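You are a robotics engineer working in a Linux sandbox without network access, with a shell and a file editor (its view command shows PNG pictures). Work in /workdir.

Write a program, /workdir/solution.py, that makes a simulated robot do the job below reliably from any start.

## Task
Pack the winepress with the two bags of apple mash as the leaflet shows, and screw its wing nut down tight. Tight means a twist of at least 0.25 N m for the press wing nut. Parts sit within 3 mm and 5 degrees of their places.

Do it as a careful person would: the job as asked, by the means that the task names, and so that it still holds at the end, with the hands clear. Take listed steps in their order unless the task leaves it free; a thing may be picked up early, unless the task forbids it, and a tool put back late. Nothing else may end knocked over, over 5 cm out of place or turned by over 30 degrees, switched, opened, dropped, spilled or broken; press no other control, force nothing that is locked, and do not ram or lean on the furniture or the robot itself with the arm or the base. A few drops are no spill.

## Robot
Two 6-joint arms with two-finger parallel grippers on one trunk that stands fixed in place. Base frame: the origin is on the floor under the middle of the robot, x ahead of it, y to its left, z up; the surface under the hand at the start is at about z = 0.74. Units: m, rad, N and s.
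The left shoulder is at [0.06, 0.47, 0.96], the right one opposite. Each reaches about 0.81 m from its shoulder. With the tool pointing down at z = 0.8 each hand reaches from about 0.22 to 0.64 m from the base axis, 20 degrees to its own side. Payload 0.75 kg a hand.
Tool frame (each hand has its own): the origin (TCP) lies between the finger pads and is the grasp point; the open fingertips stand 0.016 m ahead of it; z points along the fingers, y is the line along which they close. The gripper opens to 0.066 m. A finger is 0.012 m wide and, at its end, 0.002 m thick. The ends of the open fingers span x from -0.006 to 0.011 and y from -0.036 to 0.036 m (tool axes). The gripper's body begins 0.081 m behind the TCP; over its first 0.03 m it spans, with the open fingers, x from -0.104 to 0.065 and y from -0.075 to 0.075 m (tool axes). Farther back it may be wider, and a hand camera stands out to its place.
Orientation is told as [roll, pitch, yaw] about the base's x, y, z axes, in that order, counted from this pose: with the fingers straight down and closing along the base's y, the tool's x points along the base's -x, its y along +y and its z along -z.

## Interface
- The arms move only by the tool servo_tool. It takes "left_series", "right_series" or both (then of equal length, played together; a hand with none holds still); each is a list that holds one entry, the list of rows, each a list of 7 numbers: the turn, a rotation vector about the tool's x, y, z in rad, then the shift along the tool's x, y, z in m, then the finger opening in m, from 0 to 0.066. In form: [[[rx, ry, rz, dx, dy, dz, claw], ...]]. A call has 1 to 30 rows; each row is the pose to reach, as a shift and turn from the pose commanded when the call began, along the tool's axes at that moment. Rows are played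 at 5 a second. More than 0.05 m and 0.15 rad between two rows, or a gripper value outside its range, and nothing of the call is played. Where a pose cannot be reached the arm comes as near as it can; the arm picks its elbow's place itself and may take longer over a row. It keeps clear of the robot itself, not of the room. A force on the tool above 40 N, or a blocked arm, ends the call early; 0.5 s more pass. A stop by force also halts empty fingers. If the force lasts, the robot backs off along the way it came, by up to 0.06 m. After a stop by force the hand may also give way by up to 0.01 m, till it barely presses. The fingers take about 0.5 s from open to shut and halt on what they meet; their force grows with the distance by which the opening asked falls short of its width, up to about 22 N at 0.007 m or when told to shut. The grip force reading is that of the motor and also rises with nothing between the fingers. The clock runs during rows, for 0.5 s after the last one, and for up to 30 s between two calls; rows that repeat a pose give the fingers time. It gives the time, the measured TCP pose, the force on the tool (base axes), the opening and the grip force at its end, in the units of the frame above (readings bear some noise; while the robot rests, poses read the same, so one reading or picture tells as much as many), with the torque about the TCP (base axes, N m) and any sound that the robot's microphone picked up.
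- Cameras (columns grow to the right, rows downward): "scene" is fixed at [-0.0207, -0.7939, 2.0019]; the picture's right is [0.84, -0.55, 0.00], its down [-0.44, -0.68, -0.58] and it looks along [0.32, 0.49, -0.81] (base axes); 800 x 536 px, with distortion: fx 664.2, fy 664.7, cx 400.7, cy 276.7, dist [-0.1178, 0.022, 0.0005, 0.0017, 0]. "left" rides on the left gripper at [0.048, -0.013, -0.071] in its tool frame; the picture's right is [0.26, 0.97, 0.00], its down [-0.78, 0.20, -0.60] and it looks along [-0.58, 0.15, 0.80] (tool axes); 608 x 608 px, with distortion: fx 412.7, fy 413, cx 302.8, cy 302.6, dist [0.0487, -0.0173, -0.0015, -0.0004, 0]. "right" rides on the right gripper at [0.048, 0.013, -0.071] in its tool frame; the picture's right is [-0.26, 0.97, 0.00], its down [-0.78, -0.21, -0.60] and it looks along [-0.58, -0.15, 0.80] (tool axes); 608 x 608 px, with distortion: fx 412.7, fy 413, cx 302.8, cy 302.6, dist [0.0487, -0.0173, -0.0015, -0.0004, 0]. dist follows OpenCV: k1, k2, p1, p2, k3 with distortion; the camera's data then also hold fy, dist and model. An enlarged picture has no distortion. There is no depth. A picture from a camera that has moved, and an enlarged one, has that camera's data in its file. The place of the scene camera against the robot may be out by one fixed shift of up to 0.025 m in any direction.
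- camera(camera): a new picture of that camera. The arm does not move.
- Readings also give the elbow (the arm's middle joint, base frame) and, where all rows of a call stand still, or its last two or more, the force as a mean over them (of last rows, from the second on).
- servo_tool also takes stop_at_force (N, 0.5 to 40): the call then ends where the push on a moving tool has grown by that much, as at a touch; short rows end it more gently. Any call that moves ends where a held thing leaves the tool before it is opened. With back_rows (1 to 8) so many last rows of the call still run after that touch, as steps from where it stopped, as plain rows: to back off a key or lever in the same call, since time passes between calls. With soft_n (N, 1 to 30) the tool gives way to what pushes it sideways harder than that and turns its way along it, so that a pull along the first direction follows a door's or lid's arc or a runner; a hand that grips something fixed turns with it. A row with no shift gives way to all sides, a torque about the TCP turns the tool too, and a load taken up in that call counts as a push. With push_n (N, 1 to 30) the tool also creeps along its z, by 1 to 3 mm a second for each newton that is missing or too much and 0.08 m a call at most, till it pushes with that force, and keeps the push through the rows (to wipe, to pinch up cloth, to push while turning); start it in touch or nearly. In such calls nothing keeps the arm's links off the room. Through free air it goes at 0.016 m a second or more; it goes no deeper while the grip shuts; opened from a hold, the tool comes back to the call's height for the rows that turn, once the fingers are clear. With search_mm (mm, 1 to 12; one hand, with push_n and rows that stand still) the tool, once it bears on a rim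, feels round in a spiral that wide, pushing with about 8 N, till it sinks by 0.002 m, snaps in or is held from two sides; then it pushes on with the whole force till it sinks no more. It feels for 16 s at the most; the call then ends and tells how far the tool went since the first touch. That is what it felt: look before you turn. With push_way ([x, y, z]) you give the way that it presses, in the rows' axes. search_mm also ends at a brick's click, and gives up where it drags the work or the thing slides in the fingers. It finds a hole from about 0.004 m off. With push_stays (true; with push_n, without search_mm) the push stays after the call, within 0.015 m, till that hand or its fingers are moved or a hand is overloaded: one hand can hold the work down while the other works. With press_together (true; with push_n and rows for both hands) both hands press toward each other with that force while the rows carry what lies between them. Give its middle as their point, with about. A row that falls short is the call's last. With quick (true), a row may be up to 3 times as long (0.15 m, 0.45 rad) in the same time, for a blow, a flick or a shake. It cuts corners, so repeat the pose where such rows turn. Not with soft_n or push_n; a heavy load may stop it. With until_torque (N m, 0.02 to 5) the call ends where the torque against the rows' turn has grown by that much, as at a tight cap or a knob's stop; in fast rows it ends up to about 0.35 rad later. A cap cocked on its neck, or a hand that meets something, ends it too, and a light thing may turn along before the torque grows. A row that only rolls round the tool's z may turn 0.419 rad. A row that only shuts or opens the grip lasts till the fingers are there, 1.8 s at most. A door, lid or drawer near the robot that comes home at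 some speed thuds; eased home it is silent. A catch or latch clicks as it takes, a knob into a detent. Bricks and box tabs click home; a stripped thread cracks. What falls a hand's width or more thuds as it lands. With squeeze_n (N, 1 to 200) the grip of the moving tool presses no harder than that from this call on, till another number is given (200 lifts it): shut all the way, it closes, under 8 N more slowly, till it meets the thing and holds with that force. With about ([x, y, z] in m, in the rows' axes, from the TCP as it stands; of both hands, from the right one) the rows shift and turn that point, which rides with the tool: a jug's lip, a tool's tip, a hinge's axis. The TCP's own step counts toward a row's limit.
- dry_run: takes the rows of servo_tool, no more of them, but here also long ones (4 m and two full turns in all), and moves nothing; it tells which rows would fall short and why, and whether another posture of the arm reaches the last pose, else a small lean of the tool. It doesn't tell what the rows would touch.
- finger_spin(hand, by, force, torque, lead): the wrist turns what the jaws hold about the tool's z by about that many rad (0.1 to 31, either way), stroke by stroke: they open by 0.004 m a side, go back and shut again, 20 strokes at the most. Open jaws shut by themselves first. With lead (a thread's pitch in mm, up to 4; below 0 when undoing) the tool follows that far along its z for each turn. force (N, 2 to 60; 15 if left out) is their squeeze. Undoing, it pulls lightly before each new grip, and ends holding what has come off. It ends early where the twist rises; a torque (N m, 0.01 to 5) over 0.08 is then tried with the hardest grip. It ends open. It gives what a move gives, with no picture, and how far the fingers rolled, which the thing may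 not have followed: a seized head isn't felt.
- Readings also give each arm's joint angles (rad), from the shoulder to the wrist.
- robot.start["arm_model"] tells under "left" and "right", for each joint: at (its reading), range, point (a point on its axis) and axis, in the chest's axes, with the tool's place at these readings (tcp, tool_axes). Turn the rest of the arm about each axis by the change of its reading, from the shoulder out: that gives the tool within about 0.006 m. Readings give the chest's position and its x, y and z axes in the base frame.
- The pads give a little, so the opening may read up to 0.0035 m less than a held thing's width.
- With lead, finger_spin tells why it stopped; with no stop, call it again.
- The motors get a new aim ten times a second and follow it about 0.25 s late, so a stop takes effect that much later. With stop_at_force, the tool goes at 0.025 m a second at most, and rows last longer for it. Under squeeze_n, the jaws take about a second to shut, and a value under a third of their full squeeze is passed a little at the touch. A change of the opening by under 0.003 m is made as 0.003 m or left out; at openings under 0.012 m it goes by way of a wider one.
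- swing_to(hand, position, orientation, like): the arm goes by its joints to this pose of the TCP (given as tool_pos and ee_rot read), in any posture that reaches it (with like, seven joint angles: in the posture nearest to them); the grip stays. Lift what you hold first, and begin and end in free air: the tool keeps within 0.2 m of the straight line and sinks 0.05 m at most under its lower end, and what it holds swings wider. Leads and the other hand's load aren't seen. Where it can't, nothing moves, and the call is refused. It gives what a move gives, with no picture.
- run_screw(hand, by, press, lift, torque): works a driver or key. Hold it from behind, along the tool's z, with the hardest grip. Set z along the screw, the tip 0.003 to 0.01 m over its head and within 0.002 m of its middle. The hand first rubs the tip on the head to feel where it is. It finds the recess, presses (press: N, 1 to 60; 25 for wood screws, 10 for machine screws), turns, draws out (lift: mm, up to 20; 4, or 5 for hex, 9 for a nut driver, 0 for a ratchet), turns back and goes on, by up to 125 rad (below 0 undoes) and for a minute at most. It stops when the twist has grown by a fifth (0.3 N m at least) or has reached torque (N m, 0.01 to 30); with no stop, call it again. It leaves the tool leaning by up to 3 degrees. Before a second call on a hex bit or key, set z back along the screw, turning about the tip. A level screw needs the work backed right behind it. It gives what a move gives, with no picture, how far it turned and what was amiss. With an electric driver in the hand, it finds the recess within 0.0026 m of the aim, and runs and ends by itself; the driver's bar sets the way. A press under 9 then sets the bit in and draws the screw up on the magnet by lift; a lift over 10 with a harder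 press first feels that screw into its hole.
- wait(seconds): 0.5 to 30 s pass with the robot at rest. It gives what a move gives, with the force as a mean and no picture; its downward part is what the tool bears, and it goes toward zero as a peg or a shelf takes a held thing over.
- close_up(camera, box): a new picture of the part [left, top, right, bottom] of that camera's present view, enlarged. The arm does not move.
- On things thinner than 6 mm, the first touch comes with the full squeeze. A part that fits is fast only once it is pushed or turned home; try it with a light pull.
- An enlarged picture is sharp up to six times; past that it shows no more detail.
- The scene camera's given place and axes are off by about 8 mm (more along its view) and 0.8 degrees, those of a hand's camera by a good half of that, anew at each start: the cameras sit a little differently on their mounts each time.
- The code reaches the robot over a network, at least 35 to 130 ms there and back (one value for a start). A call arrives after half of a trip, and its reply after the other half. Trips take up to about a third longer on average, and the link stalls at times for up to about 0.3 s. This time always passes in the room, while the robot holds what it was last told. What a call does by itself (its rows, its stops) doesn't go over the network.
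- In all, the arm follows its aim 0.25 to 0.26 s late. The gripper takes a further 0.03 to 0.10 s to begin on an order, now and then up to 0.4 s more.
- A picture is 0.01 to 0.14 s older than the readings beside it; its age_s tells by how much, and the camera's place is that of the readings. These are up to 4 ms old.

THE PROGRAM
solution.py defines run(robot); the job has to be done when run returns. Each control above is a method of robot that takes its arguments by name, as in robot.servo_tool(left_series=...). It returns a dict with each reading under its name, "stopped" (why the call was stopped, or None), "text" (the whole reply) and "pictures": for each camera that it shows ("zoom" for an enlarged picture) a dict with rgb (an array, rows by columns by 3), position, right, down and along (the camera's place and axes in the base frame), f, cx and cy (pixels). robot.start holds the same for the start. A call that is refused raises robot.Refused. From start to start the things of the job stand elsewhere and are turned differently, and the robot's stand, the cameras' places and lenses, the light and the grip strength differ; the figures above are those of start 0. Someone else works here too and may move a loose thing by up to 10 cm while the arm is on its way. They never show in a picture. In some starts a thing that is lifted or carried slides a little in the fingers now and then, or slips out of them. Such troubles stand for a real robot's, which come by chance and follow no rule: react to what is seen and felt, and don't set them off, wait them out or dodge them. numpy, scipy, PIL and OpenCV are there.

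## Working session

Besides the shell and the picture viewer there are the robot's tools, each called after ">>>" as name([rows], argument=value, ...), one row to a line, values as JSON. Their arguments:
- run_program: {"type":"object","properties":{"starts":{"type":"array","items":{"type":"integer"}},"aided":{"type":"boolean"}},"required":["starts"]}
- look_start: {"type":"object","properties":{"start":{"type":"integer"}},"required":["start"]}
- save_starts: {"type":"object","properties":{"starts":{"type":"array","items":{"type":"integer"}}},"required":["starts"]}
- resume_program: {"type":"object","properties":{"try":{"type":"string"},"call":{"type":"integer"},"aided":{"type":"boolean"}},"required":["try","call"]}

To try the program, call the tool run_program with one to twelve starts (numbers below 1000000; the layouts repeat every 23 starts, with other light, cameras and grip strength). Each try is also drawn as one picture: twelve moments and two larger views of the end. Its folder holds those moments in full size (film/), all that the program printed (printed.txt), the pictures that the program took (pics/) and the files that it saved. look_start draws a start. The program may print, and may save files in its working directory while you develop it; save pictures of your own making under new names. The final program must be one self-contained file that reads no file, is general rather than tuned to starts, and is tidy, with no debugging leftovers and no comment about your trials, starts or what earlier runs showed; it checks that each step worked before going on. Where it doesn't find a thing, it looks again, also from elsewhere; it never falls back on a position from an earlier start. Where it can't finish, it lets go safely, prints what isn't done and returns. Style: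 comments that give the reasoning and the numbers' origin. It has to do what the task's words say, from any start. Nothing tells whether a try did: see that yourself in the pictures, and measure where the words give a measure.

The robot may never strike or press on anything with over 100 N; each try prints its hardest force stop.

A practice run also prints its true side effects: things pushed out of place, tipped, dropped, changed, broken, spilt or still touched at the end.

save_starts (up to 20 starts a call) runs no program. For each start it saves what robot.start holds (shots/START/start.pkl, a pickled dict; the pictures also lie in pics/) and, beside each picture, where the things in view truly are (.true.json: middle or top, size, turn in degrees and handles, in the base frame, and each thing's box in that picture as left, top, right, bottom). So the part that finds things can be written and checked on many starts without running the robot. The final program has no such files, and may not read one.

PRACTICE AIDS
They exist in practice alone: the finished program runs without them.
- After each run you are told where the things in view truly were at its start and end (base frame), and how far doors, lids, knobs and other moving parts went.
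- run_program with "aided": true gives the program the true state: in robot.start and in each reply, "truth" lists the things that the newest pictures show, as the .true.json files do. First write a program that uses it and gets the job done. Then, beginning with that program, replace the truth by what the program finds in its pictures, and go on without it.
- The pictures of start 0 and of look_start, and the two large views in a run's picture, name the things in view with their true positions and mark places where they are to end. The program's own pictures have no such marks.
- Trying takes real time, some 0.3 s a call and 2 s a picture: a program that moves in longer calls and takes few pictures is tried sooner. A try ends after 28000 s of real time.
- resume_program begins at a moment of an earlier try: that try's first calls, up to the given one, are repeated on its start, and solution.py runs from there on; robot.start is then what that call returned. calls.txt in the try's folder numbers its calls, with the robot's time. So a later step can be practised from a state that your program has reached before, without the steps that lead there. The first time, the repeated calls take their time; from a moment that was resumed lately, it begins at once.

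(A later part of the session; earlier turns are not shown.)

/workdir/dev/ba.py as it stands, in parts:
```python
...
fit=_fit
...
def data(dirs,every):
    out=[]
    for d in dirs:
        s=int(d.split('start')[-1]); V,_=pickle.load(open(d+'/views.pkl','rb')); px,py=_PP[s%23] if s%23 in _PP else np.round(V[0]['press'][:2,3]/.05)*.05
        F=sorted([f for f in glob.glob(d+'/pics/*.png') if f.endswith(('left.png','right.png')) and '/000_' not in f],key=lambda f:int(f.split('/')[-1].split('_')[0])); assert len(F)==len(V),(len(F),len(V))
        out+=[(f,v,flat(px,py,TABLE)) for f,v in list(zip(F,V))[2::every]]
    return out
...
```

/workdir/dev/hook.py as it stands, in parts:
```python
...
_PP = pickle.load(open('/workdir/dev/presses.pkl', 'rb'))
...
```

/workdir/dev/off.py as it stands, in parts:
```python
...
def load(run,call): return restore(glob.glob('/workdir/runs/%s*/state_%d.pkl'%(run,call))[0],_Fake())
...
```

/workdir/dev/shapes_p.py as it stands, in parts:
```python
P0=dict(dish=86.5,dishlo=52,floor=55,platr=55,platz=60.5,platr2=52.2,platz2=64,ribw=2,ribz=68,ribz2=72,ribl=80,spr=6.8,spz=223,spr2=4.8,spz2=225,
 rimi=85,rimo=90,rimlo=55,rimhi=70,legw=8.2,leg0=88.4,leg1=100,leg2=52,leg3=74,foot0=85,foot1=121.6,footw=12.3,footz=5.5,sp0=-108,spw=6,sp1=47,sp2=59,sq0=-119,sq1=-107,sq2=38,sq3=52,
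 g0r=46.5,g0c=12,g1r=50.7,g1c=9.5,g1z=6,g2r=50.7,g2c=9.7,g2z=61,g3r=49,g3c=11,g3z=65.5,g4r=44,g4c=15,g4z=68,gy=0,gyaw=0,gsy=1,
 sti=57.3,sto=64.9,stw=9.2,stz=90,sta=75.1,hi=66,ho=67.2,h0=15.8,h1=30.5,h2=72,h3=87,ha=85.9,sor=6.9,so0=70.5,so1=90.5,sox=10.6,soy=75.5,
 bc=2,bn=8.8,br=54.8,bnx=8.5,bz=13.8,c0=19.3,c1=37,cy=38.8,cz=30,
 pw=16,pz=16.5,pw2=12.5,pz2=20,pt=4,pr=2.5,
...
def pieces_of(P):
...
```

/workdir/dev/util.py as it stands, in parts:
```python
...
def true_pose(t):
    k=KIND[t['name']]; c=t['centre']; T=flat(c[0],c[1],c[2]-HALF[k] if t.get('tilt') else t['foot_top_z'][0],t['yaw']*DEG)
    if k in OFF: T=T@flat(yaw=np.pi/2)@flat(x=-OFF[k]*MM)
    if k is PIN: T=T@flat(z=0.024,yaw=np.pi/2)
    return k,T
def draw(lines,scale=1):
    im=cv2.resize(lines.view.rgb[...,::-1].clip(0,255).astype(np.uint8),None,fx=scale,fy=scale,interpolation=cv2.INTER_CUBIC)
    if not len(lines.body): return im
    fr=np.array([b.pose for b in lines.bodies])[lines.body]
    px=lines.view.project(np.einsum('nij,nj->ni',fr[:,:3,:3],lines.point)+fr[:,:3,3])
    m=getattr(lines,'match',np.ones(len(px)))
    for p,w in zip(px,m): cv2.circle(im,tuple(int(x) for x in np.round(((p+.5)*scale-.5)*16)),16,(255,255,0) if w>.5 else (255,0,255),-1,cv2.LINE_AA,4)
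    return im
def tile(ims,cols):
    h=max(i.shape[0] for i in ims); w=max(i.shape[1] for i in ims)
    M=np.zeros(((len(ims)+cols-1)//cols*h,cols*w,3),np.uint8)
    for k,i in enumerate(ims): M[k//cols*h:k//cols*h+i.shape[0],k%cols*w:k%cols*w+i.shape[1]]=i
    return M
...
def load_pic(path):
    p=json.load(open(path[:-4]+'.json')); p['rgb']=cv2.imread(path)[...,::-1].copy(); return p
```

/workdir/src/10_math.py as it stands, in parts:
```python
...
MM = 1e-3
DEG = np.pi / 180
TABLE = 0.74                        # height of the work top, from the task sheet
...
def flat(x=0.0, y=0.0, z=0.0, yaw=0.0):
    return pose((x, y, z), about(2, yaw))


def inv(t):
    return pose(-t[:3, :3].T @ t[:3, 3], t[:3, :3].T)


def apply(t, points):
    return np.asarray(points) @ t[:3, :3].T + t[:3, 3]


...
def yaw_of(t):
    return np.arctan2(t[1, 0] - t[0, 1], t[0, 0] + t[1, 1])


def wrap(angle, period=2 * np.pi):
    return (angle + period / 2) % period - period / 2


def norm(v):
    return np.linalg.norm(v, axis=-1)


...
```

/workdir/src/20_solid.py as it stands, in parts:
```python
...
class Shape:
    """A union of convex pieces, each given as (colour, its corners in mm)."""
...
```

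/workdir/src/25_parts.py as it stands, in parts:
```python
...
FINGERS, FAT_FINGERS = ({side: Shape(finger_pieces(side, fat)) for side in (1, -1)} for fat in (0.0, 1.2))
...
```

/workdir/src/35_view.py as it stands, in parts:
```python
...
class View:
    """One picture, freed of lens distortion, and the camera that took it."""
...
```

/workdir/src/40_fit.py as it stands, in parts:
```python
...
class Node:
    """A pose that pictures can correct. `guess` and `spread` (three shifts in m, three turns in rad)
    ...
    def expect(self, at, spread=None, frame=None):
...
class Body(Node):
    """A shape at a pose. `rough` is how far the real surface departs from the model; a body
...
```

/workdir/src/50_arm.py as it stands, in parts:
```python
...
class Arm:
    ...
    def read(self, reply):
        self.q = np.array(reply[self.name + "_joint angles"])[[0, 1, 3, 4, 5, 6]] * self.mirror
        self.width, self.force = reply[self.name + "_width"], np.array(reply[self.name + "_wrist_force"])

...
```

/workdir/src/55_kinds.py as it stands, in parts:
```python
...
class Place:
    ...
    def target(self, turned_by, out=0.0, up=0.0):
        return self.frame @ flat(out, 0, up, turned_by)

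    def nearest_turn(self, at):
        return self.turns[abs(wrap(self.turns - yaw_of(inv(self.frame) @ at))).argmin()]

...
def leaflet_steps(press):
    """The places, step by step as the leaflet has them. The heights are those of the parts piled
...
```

```bash
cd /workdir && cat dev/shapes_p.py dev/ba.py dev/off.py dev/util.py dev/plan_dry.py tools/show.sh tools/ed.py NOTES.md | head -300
```

```text
P0=dict(dish=86.5,dishlo=52,floor=55,platr=55,platz=60.5,platr2=52.2,platz2=64,ribw=2,ribz=68,ribz2=72,ribl=80,spr=6.8,spz=223,spr2=4.8,spz2=225,
 rimi=85,rimo=90,rimlo=55,rimhi=70,legw=8.2,leg0=88.4,leg1=100,leg2=52,leg3=74,foot0=85,foot1=121.6,footw=12.3,footz=5.5,sp0=-108,spw=6,sp1=47,sp2=59,sq0=-119,sq1=-107,sq2=38,sq3=52,
 g0r=46.5,g0c=12,g1r=50.7,g1c=9.5,g1z=6,g2r=50.7,g2c=9.7,g2z=61,g3r=49,g3c=11,g3z=65.5,g4r=44,g4c=15,g4z=68,gy=0,gyaw=0,gsy=1,
 sti=57.3,sto=64.9,stw=9.2,stz=90,sta=75.1,hi=66,ho=67.2,h0=15.8,h1=30.5,h2=72,h3=87,ha=85.9,sor=6.9,so0=70.5,so1=90.5,sox=10.6,soy=75.5,
 bc=2,bn=8.8,br=54.8,bnx=8.5,bz=13.8,c0=19.3,c1=37,cy=38.8,cz=30,
 pw=16,pz=16.5,pw2=12.5,pz2=20,pt=4,pr=2.5,
 fr=34,fz=3.9,hr=15.7,hz0=7.4,hz=32.8,wr=5.4,k0=46.5,kr1=8.4,k1=52.5,kr2=7.1,k2=57.5,kr3=3.5,k3=61,wz=25.3,
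 lx=42.5,ly=12,lz=22,ox=50,oy=26,oz=30)
def pieces_of(P):
    globals().update({'_'+k:v for k,v in P.items()}); S={}
    rib=[[(-_ribw,y,_floor),(_ribw,y,_floor),(_ribw,y,_ribz),(0,y,_ribz2),(-_ribw,y,_ribz)] for y in (-_ribl,_ribl)]
    p=[(RED,lathe([(_dish,_dishlo),(_dish,_floor)],24)),(RED,lathe([(_platr,_floor),(_platr,_platz),(_platr2,_platz2)],40)),(RED,rib),(BLACK,lathe([(_spr,_platz2),(_spr,_spz),(_spr2,_spz2)],16))]
    p+=[(RED,r) for r in hoop(_rimi,_rimo,_rimlo,_rimhi,0,2*np.pi,48)]
    leg=[box(_leg0,_leg1,-_legw,_legw,_footz,0)[0],box(_leg2,_leg3,-_legw,_legw,_dishlo,0)[0]]
    for a in (0,120*DEG,-120*DEG): p+=[(RED,turned(r,(0,0,a))) for r in (box(_foot0,_foot1,-_footw,_footw,0,_footz),leg)]
    S['press']=p+[(RED,box(_sp0,-89,-_spw,_spw,_sp1,_sp2)),(RED,box(_sq0,_sq1,-_spw,_spw,_sq2,_sq3))]
    lv=((_g0r,_g0c,0),(_g1r,_g1c,_g1z),(_g2r,_g2c,_g2z),(_g3r,_g3c,_g3z),(_g4r,_g4c,_g4z))
    S['apple mash bag']=[(CLOTH,turned([[(x-30,y*_gsy+_gy,z) for x,y in segment(r,c,15)] for r,c,z in lv],(0,0,_gyaw*DEG))+(30,0,0))]
    p=[(WOOD,turned(box(_sti,_sto,-_stw,_stw,0,_stz),(0,0,a))) for a in np.linspace(-_sta,_sta,8)*DEG]
    for lo,hi in ((_h0,_h1),(_h2,_h3)): p+=[(RED,r) for r in hoop(_hi,_ho,lo,hi,-_ha*DEG,_ha*DEG,16)]
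    S['basket half']=p+[(RED,lathe([(_sor,_so0),(_sor,_so1)],16,_sox,s*_soy)) for s in (1,-1)]
    a0=np.arcsin(_bn/_br); wing=[(_bc,_bn)]+arc(_br,a0,np.arccos(_bc/_br),9)
    S['press board']=[(BROWN,prism(o,0,_bz)) for o in (wing,[(x,-y) for x,y in wing],[(_bnx,_bn),(_bnx,-_bn)]+arc(_br,-a0,a0,3))]+[(BROWN,box(_c0,_c1,-_cy,_cy,_bz,_cz))]
    head=[(-_pw,0),(_pw,0),(_pw,_pz),(_pw2,_pz2),(-_pw2,_pz2),(-_pw,_pz)]
    S['locking pin']=[(BLACK,[[(x,y,z) for x,z in head] for y in (-_pt,_pt)])]+[(BLACK,lathe([(_pr,-24),(_pr,0)],12,s*_sox,0)) for s in (1,-1)]
    p=[lathe([(_fr,0),(_fr,_fz),(_hr,_hz0)],32),lathe([(_hr,_hz0),(_hr,_hz)],24)]
    for pr in ([(_wr,10),(_wr,_k0+1)],[(_wr,_k0),(_kr1,_k1),(_kr2,_k2),(_kr3,_k3)]): p+=[turned(lathe(pr,12),(0,s*np.pi/2,0))+(0,0,_wz) for s in (1,-1)]
    S['press wing nut']=[(BLACK,r) for r in p]
    S['press block']=[(WOOD,box(-_lx,_lx,-_ly,_ly,0,_lz))]; S['pin holder']=[(WOOD,box(-_ox,_ox,-_oy,_oy,0,_oz))]
    return S
def corners_of(P): return {k:np.vstack([np.reshape(p,(-1,3)) for _,p in v])*MM for k,v in pieces_of(P).items()}
exec(open('/workdir/dev/off.py').read()); exec(open('/workdir/dev/shapes_p.py').read()); os.chdir('/workdir')
fit=_fit
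import multiprocessing as mp
def data(dirs,every):
    out=[]
    for d in dirs:
        s=int(d.split('start')[-1]); V,_=pickle.load(open(d+'/views.pkl','rb')); px,py=_PP[s%23] if s%23 in _PP else np.round(V[0]['press'][:2,3]/.05)*.05
        F=sorted([f for f in glob.glob(d+'/pics/*.png') if f.endswith(('left.png','right.png')) and '/000_' not in f],key=lambda f:int(f.split('/')[-1].split('_')[0])); assert len(F)==len(V),(len(F),len(V))
        out+=[(f,v,flat(px,py,TABLE)) for f,v in list(zip(F,V))[2::every]]
    return out
def one(job):
    f,v,press=job; W=press@inv(v['press']); cam=Node(W@v['view']); view=View(load_pic(f),cam)
    cam.expect(W@v['tool']@v['mount'],np.array([3*MM]*3+[.5*DEG]*3)); cam.pose=W@v['view']
    view.riders=[Body(FAT_FINGERS[s],inv(v['mount'])@flat(y=s*v['width']/2)) for s in (1,-1)]; view.gain=view.focal*MM/.14
    bodies=[Body(SH['press'],press,rough=.3*MM)]; names=['press']; held=apply(W@v['tool'],PAD)
    for t in v['truth']:
        if t['name'] not in KIND: continue
        k,T=true_pose(t); ok=not t.get('tilt') and not (v['load'] and norm(np.array(t['centre'])-held)<.075 and v['load'].split()[-1] in t['name'])
        if not ok and v['load'] and norm(np.array(t['centre'])-held)<.075: view.blockers.append(Body(k,W@v['tool']@v['grip'])); continue
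        if ok: bodies.append(Body(SH[t['name']],T,np.array([.4*MM,.4*MM,.25*MM,.05*DEG,.05*DEG,.3*DEG]),rough=(.7 if k is BAG else .3)*MM)); names.append(t['name'])
    try: L=fit([view],bodies,(6,3,1.5))[0]
    except ValueError: return None
    miss,w,Jc,Jb=L.measure(1.0)
    if len(miss)<60 or (L.match>.5).mean()<.55: return None
    nodes=[cam]+bodies[1:]; n=6*len(nodes); J=np.zeros((len(miss),n+len(KEYS)+1)); J[:,:6]=Jc
    for i,b in enumerate(bodies):
        m=L.body==i
        if i: J[m,6*i:6*i+6]=Jb[m]
        e=b.shape.edges[L.edge[m]]; D=DC[names[i]]
        J[m,n:-1]=np.einsum('nk,pnk->np',Jb[m,:3],D[:,e[:,0]]*(1-L.share[m])[:,None]+D[:,e[:,1]]*L.share[m][:,None])
    g=view.rgb.mean(2); pa,pb=(np.clip(np.round(L.pixel+s*2.5*L.normal).astype(int),0,607) for s in (-1,1)); a,b=g[pa[:,1],pa[:,0]],g[pb[:,1],pb[:,0]]
    J[:,-1]=(a-b)/(a+b+10); miss=miss-J[:,-1]*BIAS
    H=J.T@(J*w[:,None]); r=J.T@(w*miss)
    for i,x in enumerate(nodes):
        s=slice(6*i,6*i+6); H[s,s]+=x.root.T@x.root; r[s]+=x.root.T@x.root@step_of(inv(x.pose)@x.guess)
    K=H[n:,:n]@np.linalg.inv(H[:n,:n])
    return H[n:,n:]-K@H[:n,n:], r[n:]-K@r[:n], [(nm,(L.body==i).sum(),(L.match[L.body==i]>.5).sum(),(w*miss**2)[L.body==i].sum(),w[L.body==i].sum()) for i,nm in enumerate(names)]
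if __name__=='__main__':
    jobs=data(sys.argv[3:],int(sys.argv[2])); print(len(jobs),'views')
    P=dict(P0); BIAS=0.
    if os.path.exists('dev/par3.pkl'): Q,BIAS=pickle.load(open('dev/par3.pkl','rb')); P.update({k:v for k,v in Q.items() if k in P})
    KEYS=list(P)
    for it in range(int(sys.argv[1])):
        SH={k:Shape(v) for k,v in pieces_of(P).items()}; C=corners_of(P); Cs=[corners_of({**P,k:P[k]+1e-3}) for k in KEYS]
        DC={n:np.array([(c[n]-C[n])/1e-3 for c in Cs]) for n in C}
        with mp.Pool(2) as pool: R=[r for r in pool.map(one,jobs,8) if r]
        sp=np.array([.03 if k=='gsy' else 1. for k in KEYS]+[1.]); x0=np.array([P0[k]-P[k] for k in KEYS]+[-BIAS])
        H=sum(r[0] for r in R)/3+np.diag(1/sp**2); g=sum(r[1] for r in R)/3+x0/sp**2; dx=np.linalg.solve(H,g); sd=np.sqrt(np.diag(np.linalg.inv(H)))
        P={k:P[k]+d for k,d in zip(KEYS,dx)}; BIAS+=dx[-1]; pickle.dump((P,BIAS),open('dev/par3.pkl','wb'))
        print(len(R),'bias %.2f'%BIAS,'; '.join('%s %.2f %.2f'%(n.split()[-1],a[1]/a[0],np.sqrt(a[2]/a[3])) for n in SH for a in [sum(np.array(x[1:]) for r in R for x in r[2] if x[0]==n)]),flush=True)
    print(' '.join('%s=%.2f%s'%(k,P[k],'(%+.1f)'%(P[k]-P0[k]) if abs(P[k]-P0[k])>.35 else '')+('?' if s>.3 else '') for k,s in zip(KEYS,sd)))
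# offline: load src + hook, restore a checkpoint
import os,sys,glob,time
os.environ['OPENBLAS_NUM_THREADS']='1'
os.makedirs('/tmp/off_start0',exist_ok=True); os.chdir('/tmp/off_start0')
for f in sorted(glob.glob('/workdir/src/*.py'))+['/workdir/dev/hook.py']: exec(compile(open(f).read(),f,'exec'))
class _Fake:
    start={}; Refused=Exception
def load(run,call): return restore(glob.glob('/workdir/runs/%s*/state_%d.pkl'%(run,call))[0],_Fake())
def desc(kind,k):
    g=kind.grasps[k]; return 'site%s z%s x%s'%((apply(g,PAD)/MM).round(),g[:3,2].round(2),g[:3,0].round(1))
KIND={'apple mash bag':BAG,'basket half':BASKET,'locking pin':PIN,'press board':BOARD,'press block':BLOCK,'press wing nut':NUT,'pin holder':HOLDER}
OFF={BAG:31,BASKET:35.5,BOARD:28.5}
HALF={BAG:.034,BASKET:.045,BOARD:.015,PIN:.022,BLOCK:.011,NUT:.017,HOLDER:.015}
def true_pose(t):
    k=KIND[t['name']]; c=t['centre']; T=flat(c[0],c[1],c[2]-HALF[k] if t.get('tilt') else t['foot_top_z'][0],t['yaw']*DEG)
    if k in OFF: T=T@flat(yaw=np.pi/2)@flat(x=-OFF[k]*MM)
    if k is PIN: T=T@flat(z=0.024,yaw=np.pi/2)
    return k,T
def draw(lines,scale=1):
    im=cv2.resize(lines.view.rgb[...,::-1].clip(0,255).astype(np.uint8),None,fx=scale,fy=scale,interpolation=cv2.INTER_CUBIC)
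    if not len(lines.body): return im
    fr=np.array([b.pose for b in lines.bodies])[lines.body]
    px=lines.view.project(np.einsum('nij,nj->ni',fr[:,:3,:3],lines.point)+fr[:,:3,3])
    m=getattr(lines,'match',np.ones(len(px)))
    for p,w in zip(px,m): cv2.circle(im,tuple(int(x) for x in np.round(((p+.5)*scale-.5)*16)),16,(255,255,0) if w>.5 else (255,0,255),-1,cv2.LINE_AA,4)
    return im
def tile(ims,cols):
    h=max(i.shape[0] for i in ims); w=max(i.shape[1] for i in ims)
    M=np.zeros(((len(ims)+cols-1)//cols*h,cols*w,3),np.uint8)
    for k,i in enumerate(ims): M[k//cols*h:k//cols*h+i.shape[0],k%cols*w:k%cols*w+i.shape[1]]=i
    return M
def rpy(a): return Rotation.from_euler('xyz',a).as_matrix()@np.diag([-1.,1,-1])
def start_of(s):
    st=pickle.load(open(f'/workdir/shots/{s}/start.pkl','rb')); T={}
    for f in glob.glob(f'/workdir/shots/{s}/pics/*.true.json'):
        d=json.load(open(f))
        for t in (d if isinstance(d,list) else d['things']): T[(t['name'],tuple(t['centre']))]=t
    return st,list(T.values())
def colour_features(rgb):
    logs = np.log(rgb + 8.0)
    return np.stack([logs[..., 0] - logs[..., 1], logs[..., 1] - logs[..., 2], logs.mean(-1)], -1).astype(np.float32)
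PAINT=np.array([(60,160,60),(0,0,255),(0,220,255),(20,70,140),(255,230,200),(0,0,0),(255,255,255),(255,0,255)],np.float32)
def paint(v): return (colour_chances(v.rgb)@PAINT).astype(np.uint8)
def load_pic(path):
    p=json.load(open(path[:-4]+'.json')); p['rgb']=cv2.imread(path)[...,::-1].copy(); return p
exec(open('/workdir/dev/env.py').read())
PP=pickle.load(open('dev/presses.pkl','rb'))
class R: pass
KK={k.shape:k for k in KINDS+(PINS,)}
class B:
    def room(s,arm,without=(),alone=False): return Room(arm,s.arms[arm is s.arms[0]],[b for b in s.things if b not in without]+[s.press,s.leaf],s.area)
def desc(kind,k):
    g=kind.grasps[k]; return 'site%s lean%.0f'%((apply(g,PAD)/MM).round(),np.arccos(-g[2,2])/DEG)+(' ROLL' if abs(g[2,1])>.01 else '')
LEAF={2:(711,-18,-7),3:(737,-153,5),4:(698,-110,-3),5:(723,65,5),6:(805,-77,1),7:(692,-151,-4),8:(733,-127,-3),9:(759,-36,8),10:(722,-88,8),11:(699,-46,5),13:(747,-84,0),14:(704,-162,-10),15:(723,-85,10),16:(771,32,-7),17:(765,-86,8),18:(680,-50,-5)}
for s in map(int,sys.argv[1:]):
    st,T=start_of(s); r=R(); r.start=st; b=B(); b.arms=[Arm(r,'left'),Arm(r,'right')]; px,py=PP[s]
    for a in b.arms: a.q=a.goal=np.array([-1.7*a.side,-.4,1.97,0,1.57,0])
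    b.area=np.array([px-.225,px+.525,py-.675,py+.675]); b.press=Body(PRESS,flat(px,py,TABLE)); L=LEAF.get(s,(px*1e3+260,py*1e3,0)); b.leaf=Body(LEAFLET,flat(L[0]*MM,L[1]*MM,TABLE,L[2]*DEG))
    b.things=[Thing(KK[k],P) for k,P in (true_pose(t) for t in T if t['name'] in KIND)]
    out=[]; t0=time.time()
    try:
      for places in leaflet_steps(b.press.pose):
        kind=places[0].kind
        for it in range(8):
            op=[p for p in places if not any(t.place is p for t in b.things)]
            if not op: break
            pl=Planner(b,[t for t in b.things if t.kind is kind and not t.place],op); arm,k,thing=pl.pick(); home=arm.goal
            arm.opening=kind.widths[k]+ROOMY; n1=len(b.room(arm).route(arm.joints(backed(thing.pose@kind.grasps[k],LOOK))))
            arm.load=thing; arm.grip=inv(kind.grasps[k]); arm.width=kind.widths[k]; arm.goal=arm.joints(shifted(thing.pose,lift_of(kind)*UP)@kind.grasps[k])
            o=pl.place(arm)
            if o: entry=o[0].target(o[1],*kind.way[0]); P=o[0].target(o[1]); thing.place=o[0]
            else: P=pl.stopover(arm); entry=shifted(P,LIFT*UP)
            legs=b.room(arm,[thing]).route(arm.joints(entry@kind.grasps[k]))
            out.append('%s %s %s%s'%(kind.name[:5],arm.name[0],desc(kind,k).split()[-1] if 'ROLL' not in desc(kind,k) else desc(kind,k),'' if o else ' FERRY'))
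            thing.pose=P; arm.load=None; arm.goal=home
    except Trouble as e: out.append('!!! %s'%e)
    print(s,PP[s][0].round(2),PP[s][1].round(2),'%.0fs'%(time.time()-t0),'; '.join(out))
#!/bin/bash
# show.sh run-dir : the main lines of a log
grep -E "PICK|FINAL|SOUND|PUT|TROUBLE|STOPPED|REFUSED|survey|Error|done|NUT|line [0-9]+" $1/log.txt | grep -v wrapped | cut -c1-${2:-170}
import glob
def _p(path): return path if '/' in path else glob.glob('/workdir/src/'+path+'*')[0]
def sub(path, old, new, count=1):
    s=open(_p(path)).read(); assert old in s,(path,old); open(_p(path),'w').write(s.replace(old,new,count))
def cut(path, start, end, new):
    s=open(_p(path)).read(); i=s.index(start); j=s.index(end,i+1) if end else len(s); open(_p(path),'w').write(s[:i]+new+s[j:])
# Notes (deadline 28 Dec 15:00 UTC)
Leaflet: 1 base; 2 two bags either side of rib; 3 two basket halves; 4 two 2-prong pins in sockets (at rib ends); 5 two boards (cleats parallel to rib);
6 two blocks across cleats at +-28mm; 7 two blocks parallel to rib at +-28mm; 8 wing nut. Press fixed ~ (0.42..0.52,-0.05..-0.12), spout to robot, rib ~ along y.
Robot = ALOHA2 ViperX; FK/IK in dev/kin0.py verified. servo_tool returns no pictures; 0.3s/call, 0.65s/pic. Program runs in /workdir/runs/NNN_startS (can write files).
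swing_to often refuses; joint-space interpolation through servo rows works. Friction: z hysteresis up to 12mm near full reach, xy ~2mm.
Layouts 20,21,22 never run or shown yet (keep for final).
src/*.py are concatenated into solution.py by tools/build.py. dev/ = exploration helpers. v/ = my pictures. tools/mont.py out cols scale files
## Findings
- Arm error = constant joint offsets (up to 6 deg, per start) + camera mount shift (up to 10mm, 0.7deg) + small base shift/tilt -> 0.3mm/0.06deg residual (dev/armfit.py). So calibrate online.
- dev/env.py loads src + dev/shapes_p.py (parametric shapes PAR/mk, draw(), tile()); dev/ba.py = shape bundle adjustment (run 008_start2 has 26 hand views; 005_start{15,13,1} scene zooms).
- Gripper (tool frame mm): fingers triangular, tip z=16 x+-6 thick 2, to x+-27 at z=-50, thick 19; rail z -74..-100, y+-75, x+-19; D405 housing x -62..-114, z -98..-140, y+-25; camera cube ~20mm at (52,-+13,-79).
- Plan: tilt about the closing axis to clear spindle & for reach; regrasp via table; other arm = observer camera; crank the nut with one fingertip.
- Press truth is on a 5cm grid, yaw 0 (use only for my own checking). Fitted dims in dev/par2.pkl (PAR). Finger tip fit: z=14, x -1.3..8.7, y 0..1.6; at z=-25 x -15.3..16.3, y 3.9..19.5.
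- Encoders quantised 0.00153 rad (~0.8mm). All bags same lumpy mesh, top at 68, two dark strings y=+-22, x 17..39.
```

```bash
cd /workdir && grep -E "PICK|PUT|TROUBLE|FINAL|NUT|done" runs/019_start1/log.txt runs/019_start6/log.txt | cut -c1-260
```

```text
runs/019_start1/log.txt:[63 160] PICK bag right [0.32 0.09 0.77] site [30. 21. 50.] lean 28 
runs/019_start1/log.txt:[112 210] PUT f84 bag True 153 0.99 <-1.2 -0.5 0.0 | -0.0 -0.0 0.0> TRUE <-2.0 -1.0 0.0 | 0.0> real 115
runs/019_start1/log.txt:[113 210] PICK bag left [0.51 0.12 0.77] site [30. 21. 56.] lean 36 
runs/019_start1/log.txt:[171 274] PUT f108 bag True 86 0.94 <-0.9 0.3 0.0 | -0.0 -0.0 -0.1> TRUE <-2.0 0.0 0.0 | -1.0> real 153
runs/019_start1/log.txt:[172 274] PICK basket half right [ 0.57 -0.13  0.79] site [ 61. -12.  86.] lean 28 
runs/019_start1/log.txt:[224 340] PUT f130 basket half True 503 0.89 <-0.3 -0.9 0.1 | -0.0 -0.0 -0.2> TRUE <-0.5 -1.0 0.0 | 0.0> real 187
runs/019_start1/log.txt:[225 340] PICK basket half left [0.61 0.29 0.79] site [61. 12. 86.] lean 10 
runs/019_start1/log.txt:[252 392] PICK basket half right [0.37 0.11 0.79] site [ 61. -12.  86.] lean 36 
runs/019_start1/log.txt:[313 475] PUT f167 basket half True 791 0.89 <-0.6 -1.1 0.0 | 0.0 -0.1 -0.4> TRUE <-1.5 0.0 0.0 | 0.0> real 261
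runs/019_start1/log.txt:[314 475] PICK pin right [ 0.3  -0.14  0.77] site [ 0.  0. 13.] lean 10 
runs/019_start1/log.txt:[369 542] PUT f190 pin True 90 0.93 <-0.4 0.4 -0.0 | 0.0 0.0 -0.9> TRUE <-2.0 -0.5 0.0 | -1.0> real 294
runs/019_start1/log.txt:[370 542] PICK pin left [ 0.31 -0.19  0.77] site [ 0.  0. 12.] lean 44 
runs/019_start1/log.txt:[432 614] PUT f210 pin True 112 0.90 <0.3 2.2 -0.0 | 0.0 -0.0 -0.4> TRUE <1.0 -0.5 -0.0 | -1.0> real 333
runs/019_start1/log.txt:[433 614] PICK pin left [0.43 0.03 0.88] site [ 0.  0. 13.] lean 28 
runs/019_start1/log.txt:[479 665] PUT f229 pin True 82 0.93 <0.1 0.6 -0.0 | -0.0 -0.0 -0.0> TRUE <1.0 -0.5 -0.0 | 1.0> real 360
runs/019_start1/log.txt:[480 665] PICK board left [0.44 0.31 0.75] site [ 28. -12.  24.] lean 28 
runs/019_start1/log.txt:[538 733] PUT f253 board True 306 0.91 <-0.6 0.4 0.1 | 0.0 -0.1 -0.2> TRUE <-1.5 -0.0 0.0 | 1.0> real 396
runs/019_start1/log.txt:[539 733] PICK board left [0.31 0.27 0.76] site [28.  0. 24.] lean 0 
runs/019_start1/log.txt:[563 771] PICK board right [0.35 0.11 0.76] site [ 28. -12.  24.] lean 36 
runs/019_start1/log.txt:[616 834] PUT f281 board True 261 0.95 <-1.2 0.4 0.0 | 0.0 -0.0 -0.3> TRUE <-1.5 2.0 0.0 | 1.0> real 452
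runs/019_start1/log.txt:[617 834] PICK block right [ 0.56 -0.31  0.75] site [-22.   0.  14.] lean 10 
runs/019_start1/log.txt:[667 900] PUT f301 block True 179 0.97 <1.7 -0.3 -0.0 | -0.0 -0.0 0.7> TRUE <2.0 1.0 0.0 | 1.0> real 485
runs/019_start1/log.txt:[668 900] PICK block right [ 0.3  -0.42  0.75] site [14.  0. 14.] lean 28 
runs/019_start1/log.txt:[720 962] PUT f321 block True 189 1.00 <-1.2 -0.3 -0.0 | -0.0 -0.0 -0.3> TRUE <-2.0 -1.0 0.0 | 0.0> real 516
runs/019_start1/log.txt:[721 962] PICK block right [ 0.49 -0.38  0.75] site [14.  0. 14.] lean 20 
runs/019_start1/log.txt:[774 1028] PUT f343 block True 193 0.95 <1.2 0.7 -0.1 | 0.0 -0.0 -0.2> TRUE <-0.0 1.0 0.0 | 0.0> real 550
runs/019_start1/log.txt:[775 1028] PICK block right [ 0.45 -0.28  0.75] site [14.  0. 14.] lean 20 
runs/019_start1/log.txt:[832 1091] PUT f365 block True 191 0.95 <-0.1 1.5 -0.0 | 0.0 -0.0 0.2> TRUE <-1.0 2.0 0.0 | 1.0> real 586
runs/019_start1/log.txt:[833 1091] PICK wing nut right [ 0.43 -0.2   0.76] site [ 0.  0. 22.] lean 20 
runs/019_start1/log.txt:[887 1164] PUT f399 wing nut True 449 0.90 <-1.4 -0.9 0.3 | 0.0 0.0 0.2> TRUE <0.0 0.0 0.0 | -0.0> real 630
runs/019_start1/log.txt:[891 1170] NUT f411 right lean 28 291 0.79 z 217.6 yaw -15 [(0.957, -15.0, 0)]
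runs/019_start1/log.txt:[997 1358] NUT f424 right lean 28 276 0.85 z 207.7 yaw 46 [(0.946, 45.0, 0)]
runs/019_start1/log.txt:[999 1362] FINAL win<0 -0 -11 | 0> bag<-2 0 0 | -1> bag<-2 -1 0 | 0> boa<-1.5 -0 0 | 1> boa<-1.5 2 0 | 1> blo<1 1 0 | 0> bas<1.5 2 0 | 0> blo<-1 1 0 | -1> blo<-2 -2 0 | -1> blo<-1 2 0 | 0> bas<-1.5 -0 0 | 1> pin<-1 -1.5 -0 | 5> pin<-2 -
runs/019_start1/log.txt:[999 1362] done real 719 cpu 64
runs/019_start6/log.txt:[54 124] PICK bag right [ 0.43 -0.04  0.77] site [30. 21. 50.] lean 28 
runs/019_start6/log.txt:[95 172] PUT f78 bag True 165 0.98 <-0.9 -0.4 0.0 | -0.0 -0.0 0.7> TRUE <-2.0 -0.0 0.0 | 0.0> real 94
runs/019_start6/log.txt:[96 172] PICK bag left [0.73 0.35 0.77] site [31.  0. 50.] lean 28 
runs/019_start6/log.txt:[124 215] PICK bag right [ 0.42 -0.01  0.77] site [ 30. -21.  56.] lean 36 
runs/019_start6/log.txt:[197 301] PUT f110 bag True 87 0.92 <0.2 0.2 0.0 | 0.0 -0.0 -0.8> TRUE <-1.0 1.0 0.0 | 0.0> real 160
runs/019_start6/log.txt:[198 301] PICK basket half right [ 0.59 -0.41  0.79] site [ 61. -12.  86.] lean 28 
runs/019_start6/log.txt:[256 368] PUT f143 basket half True 419 0.83 <0.6 0.0 -0.0 | 0.0 -0.0 0.1> TRUE <-0.5 -0.0 0.0 | 0.0> real 198
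runs/019_start6/log.txt:[257 368] PICK basket half left [0.59 0.16 0.79] site [61. 12. 86.] lean 20 
runs/019_start6/log.txt:[286 417] PICK basket half right [0.44 0.19 0.79] site [ 37. -50.  86.] lean 44 
runs/019_start6/log.txt:[289 426] TROUBLE f150 the basket half is not where it was
runs/019_start6/log.txt:[298 433] PICK basket half right [0.46 0.12 0.79] site [ 37. -50.  86.] lean 28 
runs/019_start6/log.txt:[354 498] PUT f204 basket half True 414 0.86 <-1.7 -1.1 -0.0 | -0.0 -0.0 -0.3> TRUE <-1.5 -1.0 0.0 | 0.0> real 268
runs/019_start6/log.txt:[355 498] PICK pin right [ 0.42 -0.18  0.77] site [ 0.  0. 13.] lean 20 
runs/019_start6/log.txt:[407 563] PUT f227 pin True 88 0.82 <0.3 0.1 0.0 | 0.0 -0.0 0.7> TRUE <0.0 1.5 -0.0 | 1.0> real 300
runs/019_start6/log.txt:[408 563] PICK pin right [ 0.41 -0.23  0.77] site [ 0.  0. 13.] lean 44 
runs/019_start6/log.txt:[462 629] PUT f249 pin True 95 0.93 <-0.3 -0.3 -0.0 | -0.0 -0.0 -0.2> TRUE <0.0 0.5 0.0 | -0.0> real 334
runs/019_start6/log.txt:[463 629] PICK board right [0.41 0.09 0.75] site [ 28. -12.  24.] lean 44 
runs/019_start6/log.txt:[526 706] PUT f273 board True 353 0.90 <0.4 0.6 -0.1 | -0.1 0.0 0.3> TRUE <3.5 3.0 0.0 | 1.0> real 376
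runs/019_start6/log.txt:[527 706] PICK board left [0.45 0.27 0.75] site [28.  0. 24.] lean 0 
runs/019_start6/log.txt:[552 751] PICK board right [0.44 0.09 0.75] site [28. 12. 24.] lean 28 
runs/019_start6/log.txt:[604 812] PUT f301 board True 300 0.79 <-0.0 -1.6 -0.0 | 0.0 0.0 -0.5> TRUE <-2.5 -1.0 0.0 | 0.0> real 431
runs/019_start6/log.txt:[605 812] PICK block right [ 0.51 -0.5   0.75] site [-14.   0.  14.] lean 20 
runs/019_start6/log.txt:[651 872] PUT f321 block True 174 0.98 <-0.2 0.9 -0.0 | -0.0 -0.0 -0.5> TRUE <1.0 2.0 0.0 | 0.0> real 462
runs/019_start6/log.txt:[652 872] PICK block right [ 0.39 -0.33  0.75] site [-14.   0.  14.] lean 36 
runs/019_start6/log.txt:[702 945] PUT f341 block True 178 1.00 <0.2 -1.3 -0.0 | -0.0 -0.0 -0.1> TRUE <2.0 0.0 0.0 | 0.0> real 496
runs/019_start6/log.txt:[703 945] PICK block right [ 0.47 -0.38  0.75] site [14.  0. 14.] lean 28 
runs/019_start6/log.txt:[746 999] PUT f361 block True 169 0.95 <-0.2 -2.0 -0.0 | 0.0 -0.0 -0.5> TRUE <-0.0 -1.0 0.0 | 0.0> real 524
runs/019_start6/log.txt:[747 999] PICK block right [ 0.73 -0.18  0.75] site [ 0.  0. 16.] lean 46 ROLL
runs/019_start6/log.txt:[776 1040] PICK block right [ 0.6  -0.27  0.75] site [-14.   0.  14.] lean 52 
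runs/019_start6/log.txt:[824 1091] PUT f390 block True 127 0.98 <-2.9 0.9 -0.1 | 0.0 -0.0 -0.1> TRUE <-1.0 -1.0 0.0 | -0.0> real 574
runs/019_start6/log.txt:[825 1091] PICK block right [ 0.59 -0.08  0.93] site [-14.   0.  14.] lean 52 
runs/019_start6/log.txt:[873 1143] PUT f413 block True 188 0.95 <-0.1 1.1 -0.1 | -0.0 0.0 -0.0> TRUE <1.0 -0.0 0.0 | -0.0> real 605
runs/019_start6/log.txt:[874 1143] PICK wing nut right [ 0.56 -0.21  0.76] site [ 0.  0. 22.] lean 36 
runs/019_start6/log.txt:[936 1223] PUT f444 wing nut True 483 0.93 <-3.5 -1.2 0.3 | -0.0 -0.0 0.5> TRUE <0.0 0.0 0.0 | 1.0> real 649
runs/019_start6/log.txt:[937 1223] PICK wing nut right [ 0.56 -0.07  0.97] site [ 0.  0. 22.] lean 44 
runs/019_start6/log.txt:[994 1291] PUT f487 wing nut True 374 0.93 <-1.3 -1.3 0.2 | -0.0 -0.2 1.6> TRUE <0.0 0.0 0.0 | 2.0> real 688
runs/019_start6/log.txt:[998 1296] NUT f499 right lean 32 247 0.85 z 218.0 yaw -14 [(0.957, 167.0, 0)]
runs/019_start6/log.txt:[1099 1482] NUT f512 right lean 32 187 0.82 z 207.1 yaw 32 [(0.946, -148.0, 0)]
runs/019_start6/log.txt:[1101 1486] FINAL bag<-1 1 0 | 0> bas<-1.5 -0 0 | 0> bag<-2 -0 0 | 0> boa<3.5 2 0 | 1> blo<3 0 0 | -0> bas<2.5 2 0 | 0> blo<-1 -1 0 | -1> boa<-2.5 -2 0 | -1> blo<1 2 0 | -1> win<1.4 0.4 3 | 29>tilt4 blo<0 -0 0 | -2> pin<2 1.5 -0 | 6> pi
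runs/019_start6/log.txt:[1101 1486] done real 768 cpu 75
```

```bash
cd /workdir && cat > dev/hist.py <<'EOF'
# history of the true deviations of placed parts (world axes) over the views of a run
exec(open('/workdir/dev/off.py').read())
for run in sys.argv[1:]:
    d=glob.glob('/workdir/runs/%s*'%run)[0]; s=int(d.split('start')[-1]); V,_=pickle.load(open(d+'/views.pkl','rb'))
    px,py=_PP[s%23] if s%23 in _PP else np.round(V[0]['press'][:2,3]/.05)*.05
    steps=leaflet_steps(flat(px,py,TABLE)); last={}
    print(run)
    for v in V:
        out=[]
        for t in v['truth']:
            if t['name'] not in KIND: continue
            k,T=true_pose(t)
            for i,places in enumerate(steps):
                for j,p in enumerate(places):
                    if p.kind.shape is not k: continue
                    tg=p.target(p.nearest_turn(T)); dv=(apply(T,k.middle)-apply(tg,k.middle))/MM
                    if norm(dv[:2])<8 and abs(dv[2])<1.6:
                        cur=(round(dv[0]*2)/2,round(dv[1]*2)/2,round(wrap(yaw_of(inv(tg)@T))/DEG),t.get('tilt') or 0)
                        if last.get((i,j))!=cur: out.append('%s%d(%g %g|%g%s)'%(p.kind.name[:3],j,*cur[:3],' t%g'%cur[3] if cur[3] else '')); last[i,j]=cur
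        if out: print('  ',v['call'],'[%s]'%(v['load'] or '-'),' '.join(out))
EOF
python3 dev/hist.py 019_start1 019_start6
```

```text
019_start1
   107 [bag] bag1(2 1|0 t1)
   110 [-] bag1(2 1|0)
   157 [bag] bag0(-1 0|0 t1)
   166 [bag] bag0(-2 0|-1)
   169 [-] bag1(2 1|1)
   219 [basket half] bas1(0.5 1|0)
   308 [basket half] bas0(-0.5 0|0)
   311 [-] bas0(-1.5 0|0)
   364 [pin] bas0(-0.5 0|1) bas1(1.5 0|0)
   367 [-] pin1(2 0.5|-1)
   427 [pin] bas0(-0.5 0|0) pin1(2 0.5|-2) bas1(0.5 1|1) pin0(-1 0.5|-1 t1)
   430 [-] bas0(-0.5 1|1) pin0(-1 0.5|-1)
   455 [pin] bas0(-0.5 0|1) pin1(2 0.5|-1) bas1(0.5 0|1)
   474 [pin] bas0(-0.5 1|0) pin1(1 1.5|0) pin0(-1 0.5|1)
   525 [board] boa1(-0.5 1|1 t1)
   527 [board] boa1(0.5 0|1 t1)
   533 [board] boa1(0.5 0|1)
   536 [-] boa1(1.5 0|1)
   596 [board] boa0(-1.5 2|0 t1)
   602 [board] bas0(1.5 2|0) pin1(2 1.5|3) bas1(1.5 0|1) pin0(1 1.5|5)
   611 [board] boa0(-1.5 2|1)
   662 [block] blo1(2 1|1)
   711 [block] blo0(-1 0|0)
   718 [-] blo0(2 1|0)
   769 [block] blo1(1 0|0)
   819 [block] blo0(0 1|0 t1)
   825 [block] blo1(1 0|1)
   830 [-] blo0(2 1|1)
   877 [wing nut] win0(0 0|0)
   995 [-] bag1(2 1|0) blo0(2 2|-1) blo1(1 1|0) blo0(2 1|0) blo1(1 1|-1)
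019_start6
   90 [bag] bag1(1 0|0 t1)
   93 [-] bag1(2 0|0)
   178 [bag] bag0(1 1|0)
   184 [bag] bag0(-2 3|0)
   192 [bag] bag0(-1 1|0 t1)
   195 [-] bag0(-1 1|0)
   254 [-] bas1(0.5 0|0)
   335 [basket half] bas0(-0.5 1|0 t1)
   349 [basket half] bas0(-0.5 -1|0 t1)
   352 [-] bas0(-1.5 -1|0)
   402 [pin] bas0(-1.5 1|0) pin1(0 1.5|1 t3) bas1(0.5 1|0)
   405 [-] pin1(0 1.5|1)
   440 [pin] bas0(-1.5 -1|1) pin1(0 -0.5|0) bas1(-0.5 -1|0)
   457 [pin] bas0(-1.5 0|0) pin1(-1 0.5|0) bas1(-0.5 1|0) pin0(-1 0.5|0 t2)
   460 [-] pin0(0 0.5|0)
   507 [board] boa0(-1.5 0|0)
   513 [board] bas0(0.5 2|0) pin1(0 1.5|0) pin0(0 1.5|3)
   519 [board] bas0(2.5 2|0) pin1(2 1.5|4) boa0(0.5 1|1 t1) bas1(1.5 1|0) pin0(2 1.5|4)
   524 [-] boa0(3.5 3|1)
   597 [board] pin1(2 0.5|6) bas1(1.5 0|0)
   599 [board] pin1(2 1.5|6) boa1(2.5 2|0 t1)
   602 [-] boa1(2.5 1|0)
   646 [block] blo1(1 2|0 t1)
   649 [-] blo1(1 2|0)
   700 [-] blo0(2 0|0)
   741 [block] blo1(-1 0|0 t1)
   744 [-] blo1(-1 0|0)
   822 [-] blo0(1 -1|0)
   840 [block] blo0(2 0|1)
   853 [block] blo0(-1 0|0 t1) blo1(-1 1|0)
   859 [block] blo0(-1 1|1 t1)
   865 [block] blo0(2 0|0)
   868 [block] blo0(3 0|0) blo0(0 1|0) blo1(0 1|0)
   871 [-] blo0(3 0|1) blo1(-1 1|0)
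   934 [-] win0(0 0|1)
   959 [wing nut] win0(0 0|-1)
   965 [wing nut] win0(0 0|1)
   992 [-] win0(0 0|2)
   1097 [-] boa0(3.5 2|1) blo0(3 0|0) blo0(0 0|-2) boa1(2.5 2|-1) blo1(1 2|-1) blo1(-1 1|-1)
```

```bash
cd /workdir && python3 - <<'EOF'
import pickle
P,B=pickle.load(open('dev/par3.pkl','rb')); print(B); print(' '.join('%s=%.2f'%kv for kv in P.items()))
EOF
cat > /tmp/ov.py <<'EOF'
exec(open('/workdir/dev/ba.py').read().split("if __name__")[0])
P=dict(P0); Q,BIAS=pickle.load(open('dev/par3.pkl','rb')); P.update(Q); KEYS=list(P)
SH={k:Shape(v) for k,v in pieces_of(P).items()}
jobs=data([glob.glob('runs/019_start1*')[0]],1)
ims=[]
for f,v,press in jobs:
    if v['call'] in map(int,sys.argv[1:]):
        W=press@inv(v['press']); cam=Node(W@v['view']); view=View(load_pic(f),cam)
        cam.expect(cam.pose,np.array([3*MM]*3+[.5*DEG]*3)); view.riders=[Body(FAT_FINGERS[s],inv(v['mount'])@flat(y=s*v['width']/2)) for s in (1,-1)]; view.gain=view.focal*MM/.14
        bodies=[Body(SH['press'],press,rough=.3*MM)]+[Body(SH[t['name']],true_pose(t)[1],rough=.3*MM) for t in v['truth'] if t['name'] in KIND]
        L=fit([view],bodies,(6,3,1.5))[0]; ims.append(draw(L,2))
print([v['call'] for f,v,p in jobs][:40])
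if ims: cv2.imwrite('v/ov.png',tile(ims,2))
EOF
python3 /tmp/ov.py
```

```text
-0.06947804116806854
dish=83.79 dishlo=49.60 floor=55.52 platr=54.87 platz=60.58 platr2=52.02 platz2=64.24 ribw=1.70 ribz=67.63 ribz2=72.34 ribl=80.06 spr=6.76 spz=224.63 spr2=5.21 spz2=226.89 rimi=84.70 rimo=89.85 rimlo=54.69 rimhi=70.09 legw=8.08 leg0=88.05 leg1=99.97 leg2=50.77 leg3=74.04 foot0=84.93 foot1=121.38 footw=12.50 footz=5.31 sp0=-107.50 spw=5.26 sp1=46.75 sp2=57.29 sq0=-116.87 sq1=-107.19 sq2=37.63 sq3=50.85 g0r=46.63 g0c=13.09 g1r=51.62 g1c=10.97 g1z=6.28 g2r=52.16 g2c=9.79 g2z=59.60 g3r=50.12 g3c=11.40 g3z=65.56 g4r=44.17 g4c=13.96 g4z=68.40 gy=-0.19 gyaw=-0.07 gsy=0.98 sti=57.37 sto=65.03 stw=9.14 stz=89.55 sta=75.02 hi=65.88 ho=67.50 h0=15.80 h1=30.01 h2=71.94 h3=86.01 ha=85.78 sor=6.86 so0=69.99 so1=90.03 sox=10.75 soy=75.48 bc=2.04 bn=8.71 br=55.13 bnx=8.94 bz=13.25 c0=19.60 c1=37.17 cy=38.91 cz=29.23 pw=15.78 pz=16.53 pw2=12.00 pz2=19.73 pt=3.63 pr=2.05 fr=34.10 fz=3.77 hr=15.61 hz0=7.28 hz=33.38 wr=5.41 k0=45.93 kr1=7.91 k1=51.45 kr2=8.00 k2=57.01 kr3=3.97 k3=61.02 wz=24.85 lx=42.27 ly=11.86 lz=21.26 ox=49.80 oy=25.92 oz=29.83
[15, 18, 20, 22, 25, 28, 31, 35, 37, 39, 43, 46, 50, 54, 57, 61, 65, 71, 74, 77, 81, 83, 86, 88, 94, 100, 105, 107, 110, 112, 116, 122, 128, 133, 136, 140, 142, 145, 151, 157]
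```

```bash
cd /workdir && python3 /tmp/ov.py 28 31 >/dev/null; python3 -c "
import cv2; im=cv2.imread('/workdir/v/ov.png'); print(im.shape); cv2.imwrite('/workdir/v/ov.png',cv2.resize(im,None,fx=.8,fy=.8,interpolation=cv2.INTER_AREA))"
```

```text
(1216, 2432, 3)
```

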